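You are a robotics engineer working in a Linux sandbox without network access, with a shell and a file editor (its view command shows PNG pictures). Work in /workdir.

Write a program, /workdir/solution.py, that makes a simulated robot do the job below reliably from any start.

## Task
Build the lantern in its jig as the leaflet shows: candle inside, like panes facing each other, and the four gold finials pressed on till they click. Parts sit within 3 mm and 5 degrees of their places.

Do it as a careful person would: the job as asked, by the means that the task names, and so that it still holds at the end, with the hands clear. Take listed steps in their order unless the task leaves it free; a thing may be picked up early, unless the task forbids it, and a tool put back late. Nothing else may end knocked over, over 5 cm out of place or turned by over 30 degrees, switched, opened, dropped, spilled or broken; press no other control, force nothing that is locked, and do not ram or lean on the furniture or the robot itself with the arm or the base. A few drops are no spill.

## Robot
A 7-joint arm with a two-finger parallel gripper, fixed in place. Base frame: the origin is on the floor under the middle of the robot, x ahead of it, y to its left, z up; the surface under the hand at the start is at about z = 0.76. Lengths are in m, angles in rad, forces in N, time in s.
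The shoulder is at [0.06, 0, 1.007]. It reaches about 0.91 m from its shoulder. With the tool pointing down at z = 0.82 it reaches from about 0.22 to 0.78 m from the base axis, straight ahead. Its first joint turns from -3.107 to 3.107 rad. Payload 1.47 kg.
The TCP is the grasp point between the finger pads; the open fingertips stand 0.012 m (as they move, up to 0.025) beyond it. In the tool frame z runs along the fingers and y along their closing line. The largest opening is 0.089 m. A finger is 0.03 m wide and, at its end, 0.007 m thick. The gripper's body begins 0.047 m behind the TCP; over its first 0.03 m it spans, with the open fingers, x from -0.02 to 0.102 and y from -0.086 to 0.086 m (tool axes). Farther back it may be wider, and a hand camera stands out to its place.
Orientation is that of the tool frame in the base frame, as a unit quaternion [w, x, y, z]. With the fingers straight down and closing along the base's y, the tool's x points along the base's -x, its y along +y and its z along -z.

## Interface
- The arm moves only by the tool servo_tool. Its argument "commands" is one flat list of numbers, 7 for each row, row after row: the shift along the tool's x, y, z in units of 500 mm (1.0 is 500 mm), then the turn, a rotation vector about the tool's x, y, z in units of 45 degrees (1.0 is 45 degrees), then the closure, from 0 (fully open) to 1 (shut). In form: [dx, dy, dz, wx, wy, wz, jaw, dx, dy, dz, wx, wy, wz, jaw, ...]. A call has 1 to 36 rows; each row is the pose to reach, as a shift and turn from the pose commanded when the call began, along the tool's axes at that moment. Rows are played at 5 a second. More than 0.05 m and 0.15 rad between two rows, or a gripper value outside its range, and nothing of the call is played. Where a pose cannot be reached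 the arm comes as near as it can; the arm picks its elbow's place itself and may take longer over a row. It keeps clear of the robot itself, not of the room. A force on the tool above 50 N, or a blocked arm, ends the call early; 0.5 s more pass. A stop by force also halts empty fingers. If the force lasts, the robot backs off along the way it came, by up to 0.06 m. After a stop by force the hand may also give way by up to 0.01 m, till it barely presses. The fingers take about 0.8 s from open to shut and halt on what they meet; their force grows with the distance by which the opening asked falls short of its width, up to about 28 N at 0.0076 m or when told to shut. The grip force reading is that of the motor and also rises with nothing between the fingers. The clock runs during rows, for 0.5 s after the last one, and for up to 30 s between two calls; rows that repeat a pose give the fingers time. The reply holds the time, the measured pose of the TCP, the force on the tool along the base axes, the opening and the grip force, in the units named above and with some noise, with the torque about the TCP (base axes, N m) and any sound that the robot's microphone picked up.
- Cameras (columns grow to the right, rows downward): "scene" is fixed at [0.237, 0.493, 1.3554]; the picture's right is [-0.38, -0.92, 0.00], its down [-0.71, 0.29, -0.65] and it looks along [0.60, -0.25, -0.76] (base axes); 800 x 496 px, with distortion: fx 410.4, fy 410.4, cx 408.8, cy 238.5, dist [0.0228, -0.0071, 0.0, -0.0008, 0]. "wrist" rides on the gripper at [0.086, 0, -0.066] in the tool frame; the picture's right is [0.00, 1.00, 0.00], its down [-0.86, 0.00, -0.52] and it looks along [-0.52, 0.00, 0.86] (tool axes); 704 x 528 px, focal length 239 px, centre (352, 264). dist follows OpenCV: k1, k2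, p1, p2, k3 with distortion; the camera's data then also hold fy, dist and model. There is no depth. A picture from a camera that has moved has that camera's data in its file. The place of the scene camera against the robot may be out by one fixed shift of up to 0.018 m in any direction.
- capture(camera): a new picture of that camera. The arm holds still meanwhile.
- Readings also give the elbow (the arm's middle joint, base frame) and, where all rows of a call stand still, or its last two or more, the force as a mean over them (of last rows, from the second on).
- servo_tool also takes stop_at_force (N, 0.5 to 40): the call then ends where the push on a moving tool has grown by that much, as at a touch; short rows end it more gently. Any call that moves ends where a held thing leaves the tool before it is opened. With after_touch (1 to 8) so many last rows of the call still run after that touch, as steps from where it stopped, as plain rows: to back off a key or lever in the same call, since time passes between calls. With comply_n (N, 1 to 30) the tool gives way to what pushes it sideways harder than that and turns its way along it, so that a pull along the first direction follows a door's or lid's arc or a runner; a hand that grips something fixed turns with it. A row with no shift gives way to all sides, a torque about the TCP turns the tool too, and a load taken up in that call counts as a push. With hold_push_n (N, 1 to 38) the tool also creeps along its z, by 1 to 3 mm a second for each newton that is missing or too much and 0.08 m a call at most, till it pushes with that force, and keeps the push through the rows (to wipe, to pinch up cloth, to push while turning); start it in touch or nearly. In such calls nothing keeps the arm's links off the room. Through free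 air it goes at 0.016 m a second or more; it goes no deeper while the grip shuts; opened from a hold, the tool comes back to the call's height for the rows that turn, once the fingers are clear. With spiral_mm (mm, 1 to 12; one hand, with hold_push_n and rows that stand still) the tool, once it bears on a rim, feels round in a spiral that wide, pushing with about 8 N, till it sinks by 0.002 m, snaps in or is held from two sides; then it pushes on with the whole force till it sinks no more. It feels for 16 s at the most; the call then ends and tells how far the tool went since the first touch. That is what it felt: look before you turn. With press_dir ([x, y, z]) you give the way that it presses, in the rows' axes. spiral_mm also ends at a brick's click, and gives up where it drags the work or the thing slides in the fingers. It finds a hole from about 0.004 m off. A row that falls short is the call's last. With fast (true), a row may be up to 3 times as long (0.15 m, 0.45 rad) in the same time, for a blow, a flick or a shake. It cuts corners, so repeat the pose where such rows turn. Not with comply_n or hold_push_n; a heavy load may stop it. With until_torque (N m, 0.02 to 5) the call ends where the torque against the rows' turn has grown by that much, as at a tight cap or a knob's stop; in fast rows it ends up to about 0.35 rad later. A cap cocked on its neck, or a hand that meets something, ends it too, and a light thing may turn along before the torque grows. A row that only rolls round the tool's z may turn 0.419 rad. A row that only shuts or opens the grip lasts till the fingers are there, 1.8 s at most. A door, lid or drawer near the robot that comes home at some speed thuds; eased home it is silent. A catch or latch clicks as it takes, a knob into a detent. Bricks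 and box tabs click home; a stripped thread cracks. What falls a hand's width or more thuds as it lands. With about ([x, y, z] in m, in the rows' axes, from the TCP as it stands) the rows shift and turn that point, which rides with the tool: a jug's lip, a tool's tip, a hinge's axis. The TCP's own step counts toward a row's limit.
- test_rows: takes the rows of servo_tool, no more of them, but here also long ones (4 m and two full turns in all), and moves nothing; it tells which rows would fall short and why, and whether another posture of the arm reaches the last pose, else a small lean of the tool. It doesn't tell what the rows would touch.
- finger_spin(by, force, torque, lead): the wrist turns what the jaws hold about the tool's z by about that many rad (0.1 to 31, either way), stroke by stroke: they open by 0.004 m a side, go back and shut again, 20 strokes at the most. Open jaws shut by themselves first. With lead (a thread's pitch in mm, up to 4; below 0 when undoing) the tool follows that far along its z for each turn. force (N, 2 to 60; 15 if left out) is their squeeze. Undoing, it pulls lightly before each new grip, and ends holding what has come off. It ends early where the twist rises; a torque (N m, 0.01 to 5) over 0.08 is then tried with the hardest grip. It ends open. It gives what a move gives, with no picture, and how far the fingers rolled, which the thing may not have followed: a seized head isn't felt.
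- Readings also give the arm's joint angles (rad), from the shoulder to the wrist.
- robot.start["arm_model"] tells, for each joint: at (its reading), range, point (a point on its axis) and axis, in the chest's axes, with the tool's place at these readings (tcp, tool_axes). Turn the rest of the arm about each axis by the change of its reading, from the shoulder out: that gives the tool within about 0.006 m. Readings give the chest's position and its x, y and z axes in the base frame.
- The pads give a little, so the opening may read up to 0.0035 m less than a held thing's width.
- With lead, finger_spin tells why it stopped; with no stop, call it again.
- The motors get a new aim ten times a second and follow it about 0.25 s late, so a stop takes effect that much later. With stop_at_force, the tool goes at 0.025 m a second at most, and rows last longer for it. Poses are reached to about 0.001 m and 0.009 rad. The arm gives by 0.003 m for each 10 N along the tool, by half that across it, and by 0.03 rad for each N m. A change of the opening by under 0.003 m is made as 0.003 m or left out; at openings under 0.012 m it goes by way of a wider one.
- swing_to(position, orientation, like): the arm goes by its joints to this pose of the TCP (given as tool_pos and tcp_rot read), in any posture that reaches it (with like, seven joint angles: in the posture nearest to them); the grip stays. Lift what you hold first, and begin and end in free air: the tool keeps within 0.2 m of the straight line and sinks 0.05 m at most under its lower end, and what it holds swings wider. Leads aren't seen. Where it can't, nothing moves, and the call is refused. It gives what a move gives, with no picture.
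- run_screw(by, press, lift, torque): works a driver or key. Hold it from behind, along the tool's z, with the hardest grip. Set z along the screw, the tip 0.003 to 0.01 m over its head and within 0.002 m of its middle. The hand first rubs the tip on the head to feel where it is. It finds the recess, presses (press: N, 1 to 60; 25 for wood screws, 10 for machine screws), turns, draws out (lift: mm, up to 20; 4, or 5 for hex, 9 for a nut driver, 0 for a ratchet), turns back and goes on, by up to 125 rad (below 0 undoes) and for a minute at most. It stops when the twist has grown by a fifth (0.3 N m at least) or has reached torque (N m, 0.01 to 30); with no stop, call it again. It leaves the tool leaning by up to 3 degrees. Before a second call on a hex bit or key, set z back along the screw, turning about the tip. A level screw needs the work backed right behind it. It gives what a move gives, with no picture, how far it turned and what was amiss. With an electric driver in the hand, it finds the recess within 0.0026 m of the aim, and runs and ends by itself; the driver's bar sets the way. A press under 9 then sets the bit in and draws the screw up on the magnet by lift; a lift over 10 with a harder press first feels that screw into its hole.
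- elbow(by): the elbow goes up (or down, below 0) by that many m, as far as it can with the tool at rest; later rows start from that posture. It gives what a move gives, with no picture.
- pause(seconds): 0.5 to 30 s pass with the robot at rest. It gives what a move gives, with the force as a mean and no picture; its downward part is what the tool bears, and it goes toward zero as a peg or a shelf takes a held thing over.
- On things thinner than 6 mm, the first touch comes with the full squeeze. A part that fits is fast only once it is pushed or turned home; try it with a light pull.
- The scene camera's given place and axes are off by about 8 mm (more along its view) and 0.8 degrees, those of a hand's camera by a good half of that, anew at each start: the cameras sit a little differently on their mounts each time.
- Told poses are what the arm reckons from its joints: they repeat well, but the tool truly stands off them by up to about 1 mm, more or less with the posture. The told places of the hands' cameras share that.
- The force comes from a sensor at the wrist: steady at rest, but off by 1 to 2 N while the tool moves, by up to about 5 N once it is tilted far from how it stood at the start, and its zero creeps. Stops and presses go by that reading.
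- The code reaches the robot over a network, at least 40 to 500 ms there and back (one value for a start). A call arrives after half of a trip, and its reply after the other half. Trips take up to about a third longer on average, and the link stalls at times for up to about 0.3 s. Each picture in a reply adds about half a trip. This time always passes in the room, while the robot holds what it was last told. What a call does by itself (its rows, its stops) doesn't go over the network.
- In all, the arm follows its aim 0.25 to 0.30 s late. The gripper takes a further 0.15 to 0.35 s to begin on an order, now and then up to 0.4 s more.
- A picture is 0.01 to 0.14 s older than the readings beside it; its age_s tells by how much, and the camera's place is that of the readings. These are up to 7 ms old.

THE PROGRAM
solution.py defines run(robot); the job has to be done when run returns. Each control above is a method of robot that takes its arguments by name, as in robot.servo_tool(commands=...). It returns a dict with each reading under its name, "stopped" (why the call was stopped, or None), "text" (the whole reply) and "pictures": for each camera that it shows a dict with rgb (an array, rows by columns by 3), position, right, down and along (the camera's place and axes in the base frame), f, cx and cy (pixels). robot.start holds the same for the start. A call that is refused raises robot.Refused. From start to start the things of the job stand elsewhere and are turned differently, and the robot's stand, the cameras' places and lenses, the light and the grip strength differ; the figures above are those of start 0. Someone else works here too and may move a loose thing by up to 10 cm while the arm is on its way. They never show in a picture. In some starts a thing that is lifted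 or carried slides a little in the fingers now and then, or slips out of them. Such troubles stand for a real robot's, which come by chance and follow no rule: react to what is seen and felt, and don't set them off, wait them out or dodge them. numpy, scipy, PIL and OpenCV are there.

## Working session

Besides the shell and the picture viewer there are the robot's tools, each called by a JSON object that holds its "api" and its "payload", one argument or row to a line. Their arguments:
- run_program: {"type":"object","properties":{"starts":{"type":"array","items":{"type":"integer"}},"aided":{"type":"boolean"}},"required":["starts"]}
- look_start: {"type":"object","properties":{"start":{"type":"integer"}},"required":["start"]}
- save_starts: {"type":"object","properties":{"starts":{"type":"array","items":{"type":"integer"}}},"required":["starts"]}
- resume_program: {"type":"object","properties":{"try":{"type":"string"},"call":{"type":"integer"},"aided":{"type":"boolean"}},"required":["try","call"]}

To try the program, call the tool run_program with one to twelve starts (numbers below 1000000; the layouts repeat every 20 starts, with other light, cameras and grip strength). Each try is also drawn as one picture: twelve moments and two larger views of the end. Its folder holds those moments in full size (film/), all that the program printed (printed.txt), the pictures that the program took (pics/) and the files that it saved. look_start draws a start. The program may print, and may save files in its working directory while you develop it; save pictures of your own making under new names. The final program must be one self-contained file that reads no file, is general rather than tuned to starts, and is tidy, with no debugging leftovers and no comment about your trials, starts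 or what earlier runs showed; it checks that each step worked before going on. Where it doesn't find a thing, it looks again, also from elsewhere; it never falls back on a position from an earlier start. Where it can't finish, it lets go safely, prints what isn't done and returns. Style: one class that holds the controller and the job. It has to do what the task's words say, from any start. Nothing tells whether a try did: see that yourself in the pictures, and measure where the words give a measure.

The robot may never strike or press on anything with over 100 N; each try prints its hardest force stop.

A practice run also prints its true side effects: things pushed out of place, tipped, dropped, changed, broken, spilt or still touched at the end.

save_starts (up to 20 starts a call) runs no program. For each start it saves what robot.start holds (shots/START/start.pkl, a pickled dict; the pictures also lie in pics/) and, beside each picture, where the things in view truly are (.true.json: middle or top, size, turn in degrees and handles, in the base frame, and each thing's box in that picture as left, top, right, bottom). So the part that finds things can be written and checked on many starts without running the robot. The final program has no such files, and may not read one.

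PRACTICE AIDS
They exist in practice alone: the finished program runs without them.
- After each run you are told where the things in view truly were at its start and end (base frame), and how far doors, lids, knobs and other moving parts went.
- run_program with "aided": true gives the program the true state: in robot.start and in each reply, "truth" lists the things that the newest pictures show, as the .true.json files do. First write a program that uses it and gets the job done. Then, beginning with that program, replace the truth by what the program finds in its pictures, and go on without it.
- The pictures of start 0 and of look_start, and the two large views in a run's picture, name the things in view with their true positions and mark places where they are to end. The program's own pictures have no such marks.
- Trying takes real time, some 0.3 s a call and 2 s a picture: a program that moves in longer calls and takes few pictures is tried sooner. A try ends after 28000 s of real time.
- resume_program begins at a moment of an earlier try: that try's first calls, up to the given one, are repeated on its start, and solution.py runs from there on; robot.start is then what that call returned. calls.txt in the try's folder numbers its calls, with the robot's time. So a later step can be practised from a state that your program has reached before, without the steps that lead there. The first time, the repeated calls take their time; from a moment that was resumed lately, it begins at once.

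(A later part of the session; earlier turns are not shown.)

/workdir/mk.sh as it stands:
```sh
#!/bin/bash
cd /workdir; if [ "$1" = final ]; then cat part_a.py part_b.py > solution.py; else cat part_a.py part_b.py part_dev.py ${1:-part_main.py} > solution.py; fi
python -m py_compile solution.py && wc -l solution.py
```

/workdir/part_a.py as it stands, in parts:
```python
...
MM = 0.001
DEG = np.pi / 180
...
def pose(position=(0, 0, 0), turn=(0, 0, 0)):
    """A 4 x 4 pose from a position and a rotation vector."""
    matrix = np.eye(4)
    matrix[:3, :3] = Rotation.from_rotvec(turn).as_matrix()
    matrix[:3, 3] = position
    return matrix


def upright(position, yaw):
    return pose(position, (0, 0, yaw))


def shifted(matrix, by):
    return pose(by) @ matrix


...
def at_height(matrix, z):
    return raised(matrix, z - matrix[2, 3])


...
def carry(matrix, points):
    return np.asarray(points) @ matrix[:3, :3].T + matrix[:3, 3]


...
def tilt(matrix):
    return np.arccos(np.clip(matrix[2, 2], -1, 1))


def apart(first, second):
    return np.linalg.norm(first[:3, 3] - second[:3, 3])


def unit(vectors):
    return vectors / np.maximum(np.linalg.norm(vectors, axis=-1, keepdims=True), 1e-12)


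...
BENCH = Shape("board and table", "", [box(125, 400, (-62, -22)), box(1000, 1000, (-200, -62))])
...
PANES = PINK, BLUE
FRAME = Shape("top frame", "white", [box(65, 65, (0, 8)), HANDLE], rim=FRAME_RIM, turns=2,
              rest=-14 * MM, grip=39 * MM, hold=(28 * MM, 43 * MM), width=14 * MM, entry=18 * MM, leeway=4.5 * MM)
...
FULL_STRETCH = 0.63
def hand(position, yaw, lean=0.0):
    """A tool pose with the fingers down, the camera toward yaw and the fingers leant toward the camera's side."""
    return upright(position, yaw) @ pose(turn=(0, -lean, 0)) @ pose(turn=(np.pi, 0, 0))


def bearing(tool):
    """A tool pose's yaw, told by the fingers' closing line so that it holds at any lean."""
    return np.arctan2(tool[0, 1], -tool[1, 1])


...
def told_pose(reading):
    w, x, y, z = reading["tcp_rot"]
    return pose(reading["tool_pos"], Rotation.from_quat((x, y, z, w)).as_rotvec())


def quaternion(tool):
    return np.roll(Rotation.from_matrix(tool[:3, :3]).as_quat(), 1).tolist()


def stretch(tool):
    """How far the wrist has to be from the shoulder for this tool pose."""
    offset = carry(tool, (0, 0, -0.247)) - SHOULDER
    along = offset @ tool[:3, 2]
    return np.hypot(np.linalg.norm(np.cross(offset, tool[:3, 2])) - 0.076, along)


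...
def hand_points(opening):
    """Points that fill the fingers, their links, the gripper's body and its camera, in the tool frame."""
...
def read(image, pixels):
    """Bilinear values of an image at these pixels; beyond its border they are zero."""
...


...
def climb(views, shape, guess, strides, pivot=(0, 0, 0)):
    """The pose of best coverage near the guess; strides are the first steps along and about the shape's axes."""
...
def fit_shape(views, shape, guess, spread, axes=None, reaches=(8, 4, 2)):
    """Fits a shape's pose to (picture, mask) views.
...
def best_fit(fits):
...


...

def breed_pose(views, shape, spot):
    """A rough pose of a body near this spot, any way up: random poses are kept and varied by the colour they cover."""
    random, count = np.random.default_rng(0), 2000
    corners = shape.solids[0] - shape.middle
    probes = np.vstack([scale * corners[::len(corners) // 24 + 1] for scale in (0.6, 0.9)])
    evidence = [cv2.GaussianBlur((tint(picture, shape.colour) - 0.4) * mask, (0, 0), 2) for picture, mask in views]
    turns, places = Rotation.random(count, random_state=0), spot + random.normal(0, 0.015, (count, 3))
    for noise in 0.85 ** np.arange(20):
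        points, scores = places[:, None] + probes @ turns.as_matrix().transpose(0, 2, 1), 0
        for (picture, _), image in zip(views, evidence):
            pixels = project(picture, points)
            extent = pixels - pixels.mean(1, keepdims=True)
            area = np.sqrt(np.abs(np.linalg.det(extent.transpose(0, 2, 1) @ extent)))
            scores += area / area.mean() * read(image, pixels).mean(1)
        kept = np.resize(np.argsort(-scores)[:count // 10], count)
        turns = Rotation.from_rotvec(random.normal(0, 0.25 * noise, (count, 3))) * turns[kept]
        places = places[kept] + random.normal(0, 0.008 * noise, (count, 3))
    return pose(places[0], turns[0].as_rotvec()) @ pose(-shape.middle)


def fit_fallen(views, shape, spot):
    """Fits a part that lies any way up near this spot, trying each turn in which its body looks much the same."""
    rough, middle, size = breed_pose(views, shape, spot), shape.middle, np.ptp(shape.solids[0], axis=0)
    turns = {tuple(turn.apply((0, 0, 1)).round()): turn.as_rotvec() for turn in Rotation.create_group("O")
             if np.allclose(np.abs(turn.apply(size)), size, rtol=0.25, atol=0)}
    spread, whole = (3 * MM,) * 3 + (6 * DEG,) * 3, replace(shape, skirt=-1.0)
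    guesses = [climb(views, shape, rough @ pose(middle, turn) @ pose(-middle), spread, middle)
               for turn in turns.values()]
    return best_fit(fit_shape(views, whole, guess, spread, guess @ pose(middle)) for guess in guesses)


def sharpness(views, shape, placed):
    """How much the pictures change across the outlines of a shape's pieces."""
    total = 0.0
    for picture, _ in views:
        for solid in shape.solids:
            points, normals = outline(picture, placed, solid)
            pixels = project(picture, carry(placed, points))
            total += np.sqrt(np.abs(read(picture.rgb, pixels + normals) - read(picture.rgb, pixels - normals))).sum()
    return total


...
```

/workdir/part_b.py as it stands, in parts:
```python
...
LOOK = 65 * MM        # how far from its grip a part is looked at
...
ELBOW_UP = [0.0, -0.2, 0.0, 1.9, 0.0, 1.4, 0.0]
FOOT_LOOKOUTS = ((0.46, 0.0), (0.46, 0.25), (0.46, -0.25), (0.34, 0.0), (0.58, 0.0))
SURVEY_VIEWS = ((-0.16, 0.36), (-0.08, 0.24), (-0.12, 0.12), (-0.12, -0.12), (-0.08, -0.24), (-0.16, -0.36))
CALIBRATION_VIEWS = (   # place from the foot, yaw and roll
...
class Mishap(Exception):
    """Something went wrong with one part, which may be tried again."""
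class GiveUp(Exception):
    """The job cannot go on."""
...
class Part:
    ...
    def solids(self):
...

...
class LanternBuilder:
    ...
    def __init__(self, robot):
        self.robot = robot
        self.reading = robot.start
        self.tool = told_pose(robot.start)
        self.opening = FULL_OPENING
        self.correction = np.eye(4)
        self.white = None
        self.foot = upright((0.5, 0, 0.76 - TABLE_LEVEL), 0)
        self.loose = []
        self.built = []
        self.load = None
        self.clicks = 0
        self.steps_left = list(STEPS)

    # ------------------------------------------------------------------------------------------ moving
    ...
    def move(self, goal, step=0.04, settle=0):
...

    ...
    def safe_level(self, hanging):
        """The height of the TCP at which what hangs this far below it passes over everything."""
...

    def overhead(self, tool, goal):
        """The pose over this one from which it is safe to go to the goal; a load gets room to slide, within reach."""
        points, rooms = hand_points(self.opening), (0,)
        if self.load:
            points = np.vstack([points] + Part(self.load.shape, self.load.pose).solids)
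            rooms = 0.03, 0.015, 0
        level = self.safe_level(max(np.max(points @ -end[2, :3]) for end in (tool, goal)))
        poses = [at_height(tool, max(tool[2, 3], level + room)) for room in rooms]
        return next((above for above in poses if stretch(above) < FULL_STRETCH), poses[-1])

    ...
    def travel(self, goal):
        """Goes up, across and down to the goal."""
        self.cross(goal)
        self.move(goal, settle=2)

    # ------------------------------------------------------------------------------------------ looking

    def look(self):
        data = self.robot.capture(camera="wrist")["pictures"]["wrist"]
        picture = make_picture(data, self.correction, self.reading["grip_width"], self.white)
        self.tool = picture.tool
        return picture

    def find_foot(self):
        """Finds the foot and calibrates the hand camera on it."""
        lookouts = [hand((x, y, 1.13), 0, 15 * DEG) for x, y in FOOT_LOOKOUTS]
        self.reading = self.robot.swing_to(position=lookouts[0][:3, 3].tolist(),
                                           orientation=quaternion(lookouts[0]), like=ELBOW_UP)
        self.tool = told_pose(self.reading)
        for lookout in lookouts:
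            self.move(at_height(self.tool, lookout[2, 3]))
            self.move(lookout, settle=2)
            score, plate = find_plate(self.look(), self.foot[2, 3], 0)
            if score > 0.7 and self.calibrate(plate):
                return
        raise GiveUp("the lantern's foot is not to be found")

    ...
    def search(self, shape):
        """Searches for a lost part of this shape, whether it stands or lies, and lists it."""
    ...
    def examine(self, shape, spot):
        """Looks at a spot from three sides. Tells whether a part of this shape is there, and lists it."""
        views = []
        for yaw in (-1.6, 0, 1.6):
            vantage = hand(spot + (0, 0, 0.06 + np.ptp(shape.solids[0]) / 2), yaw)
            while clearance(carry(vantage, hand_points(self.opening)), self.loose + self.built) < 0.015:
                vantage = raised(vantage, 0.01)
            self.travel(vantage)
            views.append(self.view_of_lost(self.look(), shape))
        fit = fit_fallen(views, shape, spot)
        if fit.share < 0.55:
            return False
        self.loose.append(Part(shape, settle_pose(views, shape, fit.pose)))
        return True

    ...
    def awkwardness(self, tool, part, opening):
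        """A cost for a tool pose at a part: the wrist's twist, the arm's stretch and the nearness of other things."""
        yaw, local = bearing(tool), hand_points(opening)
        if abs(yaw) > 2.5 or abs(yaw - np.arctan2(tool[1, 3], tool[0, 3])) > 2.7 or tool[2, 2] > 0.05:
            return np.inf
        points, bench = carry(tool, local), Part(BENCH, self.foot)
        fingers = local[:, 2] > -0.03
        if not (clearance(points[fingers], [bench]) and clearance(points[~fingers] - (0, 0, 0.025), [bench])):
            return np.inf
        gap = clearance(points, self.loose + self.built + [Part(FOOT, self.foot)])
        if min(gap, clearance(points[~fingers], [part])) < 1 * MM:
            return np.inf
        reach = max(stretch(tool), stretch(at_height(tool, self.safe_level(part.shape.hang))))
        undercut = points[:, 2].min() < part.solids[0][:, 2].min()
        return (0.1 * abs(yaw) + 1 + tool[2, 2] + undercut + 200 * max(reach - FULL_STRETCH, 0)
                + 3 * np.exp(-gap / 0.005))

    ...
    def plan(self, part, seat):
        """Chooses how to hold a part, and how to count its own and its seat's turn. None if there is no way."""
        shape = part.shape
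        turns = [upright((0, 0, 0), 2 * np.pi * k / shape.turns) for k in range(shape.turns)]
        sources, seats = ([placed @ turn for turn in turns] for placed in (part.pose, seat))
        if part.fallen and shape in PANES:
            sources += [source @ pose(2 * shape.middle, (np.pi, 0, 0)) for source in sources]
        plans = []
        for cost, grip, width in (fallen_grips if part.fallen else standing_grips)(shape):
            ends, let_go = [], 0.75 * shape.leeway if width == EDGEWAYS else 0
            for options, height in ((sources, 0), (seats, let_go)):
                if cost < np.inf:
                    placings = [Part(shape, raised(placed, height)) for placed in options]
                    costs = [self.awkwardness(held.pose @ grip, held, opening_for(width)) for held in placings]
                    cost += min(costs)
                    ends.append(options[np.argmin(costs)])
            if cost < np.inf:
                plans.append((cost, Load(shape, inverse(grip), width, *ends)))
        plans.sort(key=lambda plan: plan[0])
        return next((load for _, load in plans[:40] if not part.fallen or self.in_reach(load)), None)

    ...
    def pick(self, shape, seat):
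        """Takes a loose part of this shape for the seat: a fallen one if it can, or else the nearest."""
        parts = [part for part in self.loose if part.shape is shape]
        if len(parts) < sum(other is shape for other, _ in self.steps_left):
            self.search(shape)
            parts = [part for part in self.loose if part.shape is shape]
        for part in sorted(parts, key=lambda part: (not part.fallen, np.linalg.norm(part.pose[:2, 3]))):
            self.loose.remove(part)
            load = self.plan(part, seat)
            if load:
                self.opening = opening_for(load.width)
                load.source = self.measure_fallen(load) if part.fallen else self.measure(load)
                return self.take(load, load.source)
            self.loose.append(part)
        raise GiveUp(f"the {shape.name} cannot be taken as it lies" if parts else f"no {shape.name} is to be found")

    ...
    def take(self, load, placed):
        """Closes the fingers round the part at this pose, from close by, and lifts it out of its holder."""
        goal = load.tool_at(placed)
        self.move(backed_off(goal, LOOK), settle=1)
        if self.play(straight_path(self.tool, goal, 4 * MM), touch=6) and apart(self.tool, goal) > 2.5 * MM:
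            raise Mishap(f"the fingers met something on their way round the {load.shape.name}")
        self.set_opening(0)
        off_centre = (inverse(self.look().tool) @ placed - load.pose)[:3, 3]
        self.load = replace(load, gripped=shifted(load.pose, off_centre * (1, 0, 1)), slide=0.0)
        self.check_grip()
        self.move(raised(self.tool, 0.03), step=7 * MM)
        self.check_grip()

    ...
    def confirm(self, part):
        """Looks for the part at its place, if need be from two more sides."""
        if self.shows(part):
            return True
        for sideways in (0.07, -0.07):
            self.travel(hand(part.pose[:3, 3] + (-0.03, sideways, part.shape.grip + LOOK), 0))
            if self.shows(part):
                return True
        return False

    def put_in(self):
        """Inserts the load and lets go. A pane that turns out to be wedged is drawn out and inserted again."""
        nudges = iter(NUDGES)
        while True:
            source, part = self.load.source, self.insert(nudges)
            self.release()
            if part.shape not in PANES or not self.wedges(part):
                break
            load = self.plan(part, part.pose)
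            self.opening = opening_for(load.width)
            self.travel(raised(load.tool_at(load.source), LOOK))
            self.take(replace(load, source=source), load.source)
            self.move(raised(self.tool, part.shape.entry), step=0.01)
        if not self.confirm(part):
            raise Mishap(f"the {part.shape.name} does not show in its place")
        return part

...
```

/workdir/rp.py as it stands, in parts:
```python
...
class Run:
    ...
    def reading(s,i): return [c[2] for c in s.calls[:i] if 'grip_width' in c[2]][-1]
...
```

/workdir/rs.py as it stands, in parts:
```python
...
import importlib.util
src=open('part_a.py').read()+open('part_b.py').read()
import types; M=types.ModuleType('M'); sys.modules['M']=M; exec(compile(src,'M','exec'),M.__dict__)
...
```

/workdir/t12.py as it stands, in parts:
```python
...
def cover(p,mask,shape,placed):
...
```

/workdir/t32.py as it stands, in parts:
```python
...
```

```bash
cd /workdir && python - <<'E'
s=open('part_a.py').read()
s=s.replace('''def breed_pose(views, shape, spot):
    """A rough pose of a body near this spot, any way up: random poses are kept and varied by the colour they cover."""
''','''def breed_pose(views, shape, spot, by_area):
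    """A rough pose of a body near this spot, any way up: random poses are kept and varied by the colour they meet.

    With by_area, a pose counts the more the larger it shows, so that a flat body isn't taken to stand on edge.
    """
''')
s=s.replace('''            scores += area / area.mean() * read(image, pixels).mean(1)''','''            scores += read(image, pixels).mean(1) * (area / area.mean() if by_area else 1)''')
old=s[s.index('def fit_fallen'):s.index('def sharpness')]
new='''def fit_fallen(views, shape, spot):
    """Fits a part that has fallen near this spot, trying each turn in which its body looks much the same."""
    middle, size = shape.middle, np.ptp(shape.solids[0], axis=0)
    if shape is FRAME:      # it can only be taken with its handle up
        guesses = [upright(spot, yaw) for yaw in np.arange(0, 90, 15) * DEG]
    else:
        turns = {tuple(turn.apply((0, 0, 1)).round()): turn.as_rotvec() for turn in Rotation.create_group("O")
                 if np.allclose(np.abs(turn.apply(size)), size, rtol=0.25, atol=0)}
        roughs = [breed_pose(views, shape, spot, by_area) for by_area in (False, True)]
        guesses = [rough @ pose(middle, turn) @ pose(-middle) for rough in roughs for turn in turns.values()]
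    spread, whole = (3 * MM,) * 3 + (6 * DEG,) * 3, replace(shape, skirt=-1.0)
    guesses = [climb(views, shape, guess, spread, middle) for guess in guesses]
    return best_fit(fit_shape(views, whole, guess, spread, guess @ pose(middle)) for guess in guesses)


'''
s=s.replace(old,new)
open('part_a.py','w').write(s)
E
python t32.py 020_start64 020_start65
```

```text
post [619, 623, 627] [-0.19  0.55  0.02] tilt 91 true 90 share 0.75 n 115 0.8s [4829, 4320]
post [757, 761, 765] [-1.47 -0.28 -0.44] tilt 0 true 0 share 0.75 n 152 1.2s [4806, 4804]
post [832, 836, 840] [-1.74  0.54 -0.45] tilt 0 true 0 share 0.65 n 118 1.5s [4286, 4158]
pink pane [931, 935, 939] [-1.48 -0.13 -0.59] tilt 90 true 90 share 0.96 n 153 2.4s [3693, 3609]
blue pane [1047, 1051, 1055] [-1.01  0.79  0.3 ] tilt 90 true 90 share 0.98 n 183 2.3s [5123, 4830]
blue pane [1060, 1064, 1068] [-1.29  0.69  0.45] tilt 90 true 90 share 0.98 n 183 2.5s [4860, 4635]
blue pane [1111, 1115, 1119] [-0.65  0.72  0.02] tilt 90 true 90 share 0.97 n 180 2.3s [4559, 4330]
blue pane [1124, 1128, 1132] [-0.9   0.97  0.15] tilt 90 true 90 share 0.97 n 181 2.0s [4492, 4296]
blue pane [1137, 1141, 1145] [-0.64  1.1   0.1 ] tilt 89 true 90 share 0.97 n 186 2.0s [4950, 4644]
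blue pane [1183, 1187, 1191] [-0.52  0.6  -0.13] tilt 89 true 90 share 0.96 n 180 2.2s [4409, 4161]
blue pane [1229, 1233, 1237] [-0.53  0.59 -0.29] tilt 90 true 90 share 0.97 n 181 2.4s [4434, 4176]
blue pane [1275, 1279, 1283] [-0.62  0.74 -0.1 ] tilt 89 true 90 share 0.97 n 181 2.4s [4532, 4291]
blue pane [1288, 1292, 1296] [-0.79  0.81  0.31] tilt 90 true 90 share 0.98 n 182 2.3s [4364, 4157]
top frame [1347, 1351, 1355] [-1.36 -0.6  -0.82] tilt 9 true 9 share 0.99 n 241 1.2s [7138, 5942]
top frame [1360, 1364, 1368] [ 170.   -321.69  -71.25] tilt 90 true 9 share 0.01 n 2 2.0s [1194, 1293]
top frame [1373, 1377, 1381] [-1.53 -0.47 -0.78] tilt 9 true 9 share 0.99 n 239 2.2s [6887, 5538]
top frame [1386, 1390, 1394] [-4.08 55.45 -9.7 ] tilt 37 true 9 share 0.11 n 36 2.5s [2315, 1961]
top frame [1416, 1420, 1424] [-1.27 -0.66 -0.76] tilt 9 true 9 share 0.99 n 240 1.2s [7224, 6000]
top frame [1429, 1433, 1437] [ 205.25 -321.22 -104.22] tilt 5 true 9 share 0.00 n 0 2.1s [943, 917]
top frame [1442, 1446, 1450] [ 66.69 -14.08 -13.32] tilt 69 true 9 share 0.10 n 26 2.3s [2458, 3203]
finial [1534, 1538, 1542] [-1.68 -0.53 -1.87] tilt 88 true 90 share 0.68 n 36 3.0s [648, 624]
finial [1644, 1648, 1652] [-1.36 -0.15 -0.09] tilt 0 true 0 share 0.90 n 64 2.4s [1834, 1052]
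candle [82, 86, 90] [ 0.48 -0.14 -2.04] tilt 88 true 90 share 0.65 n 158 3.4s [4414, 3701]
post [169, 173, 177] [-0.15  0.48 -1.11] tilt 0 true 0 share 0.81 n 147 1.3s [4237, 4602]
pink pane [268, 272, 276] [ 0.06  0.58 -1.18] tilt 4 true 4 share 0.80 n 119 1.5s [2668, 2536]
blue pane [376, 380, 384] [ 0.19  0.95 -1.75] tilt 15 true 15 share 0.85 n 145 2.3s [2923, 2882]
top frame [480, 483, 486] [ 219.14 -229.79 -186.71] tilt 84 true 16 share 0.00 n 0 1.4s [375, 343]
top frame [506, 509, 512] [ 210.43 -213.73 -180.57] tilt 75 true 16 share 0.00 n 0 1.4s [488, 496]
top frame [532, 535, 538] [ 208.67 -218.68 -179.9 ] tilt 75 true 16 share 0.00 n 0 1.5s [561, 508]
top frame [558, 561, 564] [ 210.89 -215.76 -178.79] tilt 73 true 16 share 0.00 n 0 1.4s [567, 543]
```

```bash
cd /workdir && python - <<'E'
s=open('part_b.py').read()
def rep(a,b):
    global s
    assert s.count(a)==1,(s.count(a),a)
    s=s.replace(a,b)
rep('''        self.load = None
        self.clicks = 0
''','''        self.load = None
        self.blocked = []       # tool poses that the fingers could not get to
        self.clicks = 0
''')
rep('''        """The pose over this one from which it is safe to go to the goal; a load gets room to slide, within reach."""
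        points, rooms = hand_points(self.opening), (0,)
        if self.load:
            points = np.vstack([points] + Part(self.load.shape, self.load.pose).solids)
            rooms = 0.03, 0.015, 0
        level = self.safe_level(max(np.max(points @ -end[2, :3]) for end in (tool, goal)))
        poses = [at_height(tool, max(tool[2, 3], level + room)) for room in rooms]
''','''        """The pose over this one from which it is safe to go to the goal, with room to spare where the arm has it."""
        points = hand_points(self.opening)
        if self.load:
            points = np.vstack([points] + Part(self.load.shape, self.load.pose).solids)
        level = self.safe_level(max(np.max(points @ -end[2, :3]) for end in (tool, goal)))
        poses = [at_height(tool, max(tool[2, 3], level + room)) for room in (0.03, 0.015, 0)]
''')
rep('''        self.move(goal, settle=2)

    # ------------------------------------------------------------------------------------------ looking
''','''        self.move(goal, settle=2)

    def swing_home(self):
        """Swings the arm to its home pose high over the board, with the elbow up."""
        self.reading = self.robot.swing_to(position=HOME[:3, 3].tolist(), orientation=quaternion(HOME), like=ELBOW_UP)
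        self.tool = told_pose(self.reading)

    def untwist(self):
        """Brings the elbow up again if it has wandered off to one side."""
        if abs(self.reading["joint angles"][2]) > 1.1:
            self.travel(HOME)
            self.swing_home()

    # ------------------------------------------------------------------------------------------ looking
''')
rep('''FOOT_LOOKOUTS = ((0.46, 0.0), (0.46, 0.25), (0.46, -0.25), (0.34, 0.0), (0.58, 0.0))
''','''HOME = hand((0.46, 0, 1.13), 0, 15 * DEG)
FOOT_LOOKOUTS = ((0, 0, 0), (0, 0.25, 0), (0, -0.25, 0), (-0.12, 0, 0), (0.12, 0, 0))      # from home
''')
rep('''        lookouts = [hand((x, y, 1.13), 0, 15 * DEG) for x, y in FOOT_LOOKOUTS]
        self.reading = self.robot.swing_to(position=lookouts[0][:3, 3].tolist(),
                                           orientation=quaternion(lookouts[0]), like=ELBOW_UP)
        self.tool = told_pose(self.reading)
        for lookout in lookouts:
            self.move(at_height(self.tool, lookout[2, 3]))
            self.move(lookout, settle=2)
''','''        self.swing_home()
        for offset in FOOT_LOOKOUTS:
            self.move(at_height(self.tool, HOME[2, 3]))
            self.move(shifted(HOME, offset), settle=2)
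''')
rep('''            vantage = hand(spot + (0, 0, 0.06 + np.ptp(shape.solids[0]) / 2), yaw)
            while clearance''','''            vantage = hand(spot + (0, 0, 0.06 + np.ptp(shape.solids[0]) / 2), yaw)
            while stretch(self.overhead(vantage, vantage)) > FULL_STRETCH:
                vantage = shifted(vantage, -0.01 * unit(spot * (1, 1, 0)))
            while clearance''')
rep('''            return np.inf
        points, bench = carry(tool, local), Part(BENCH, self.foot)
''','''            return np.inf
        if any(apart(tool, other) < 0.015 and abs(np.sin(yaw - bearing(other))) < 0.3 for other in self.blocked):
            return np.inf
        points, bench = carry(tool, local), Part(BENCH, self.foot)
''')
rep('''        if part.fallen and shape in PANES:
            sources += [source @ pose(2 * shape.middle, (np.pi, 0, 0)) for source in sources]
''','')
rep('''        parts = [part for part in self.loose if part.shape is shape]
        if len(parts) < sum(other is shape for other, _ in self.steps_left):
            self.search(shape)
            parts = [part for part in self.loose if part.shape is shape]
''','''        self.untwist()
        if sum(part.shape is shape for part in self.loose) < sum(other is shape for other, _ in self.steps_left):
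            self.search(shape)
            self.untwist()
        parts = [part for part in self.loose if part.shape is shape]
''')
rep('''            load = self.plan(part, seat)
            if load:
                self.opening''','''            load = self.plan(part, seat)
            if not load and shape in PANES:     # a pane fits with either end down
                load = self.plan(Part(shape, part.pose @ shape.upended), seat)
            if load:
                self.opening''')
rep('''> 2.5 * MM:
            raise Mishap(f"the fingers met''','''> 2.5 * MM:
            self.blocked += [goal] * (tilt(placed) > 1 * DEG)
            raise Mishap(f"the fingers met''')
rep('''            self.travel(hand(part.pose[:3, 3] + (-0.03, sideways, part.shape.grip + LOOK), 0))
''','''            self.travel(at_height(hand(part.pose[:3, 3] + (-0.03, sideways, 0), 0), self.safe_level(0.06)))
''')
rep('''            load = self.plan(part, part.pose)
            self.opening''','''            load = self.plan(part, part.pose)
            if not load:
                raise GiveUp("a pane is wedged beside its groove")
            self.opening''')
open('part_b.py','w').write(s)
E
grep -n "def pick" -A24 part_b.py
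```

```text
313:    def pick(self, shape, seat):
314-        """Takes a loose part of this shape for the seat: a fallen one if it can, or else the nearest."""
315-        self.untwist()
316-        if sum(part.shape is shape for part in self.loose) < sum(other is shape for other, _ in self.steps_left):
317-            self.search(shape)
318-            self.untwist()
319-        parts = [part for part in self.loose if part.shape is shape]
320-        for part in sorted(parts, key=lambda part: (not part.fallen, np.linalg.norm(part.pose[:2, 3]))):
321-            self.loose.remove(part)
322-            load = self.plan(part, seat)
323-            if not load and shape in PANES:     # a pane fits with either end down
324-                load = self.plan(Part(shape, part.pose @ shape.upended), seat)
325-            if load:
326-                self.opening = opening_for(load.width)
327-                load.source = self.measure_fallen(load) if part.fallen else self.measure(load)
328-                return self.take(load, load.source)
329-            self.loose.append(part)
330-        raise GiveUp(f"the {shape.name} cannot be taken as it lies" if parts else f"no {shape.name} is to be found")
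331-
332-    def measure(self, load):
333-        """The pose of a standing part from close by."""
334-        shape, placed, vantage = load.shape, load.source, inverse(load.gripped)
335-        if shape in PANES:      # seen face-on
336-            outward = np.sign(placed[:2, 1] @ placed[:2, 3])
337-            vantage = hand((0, -outward * 15 * MM, 90 * MM), outward * QUARTER, 10 * DEG)
```

```bash
cd /workdir && ./mk.sh
```

```text
1339 solution.py
```

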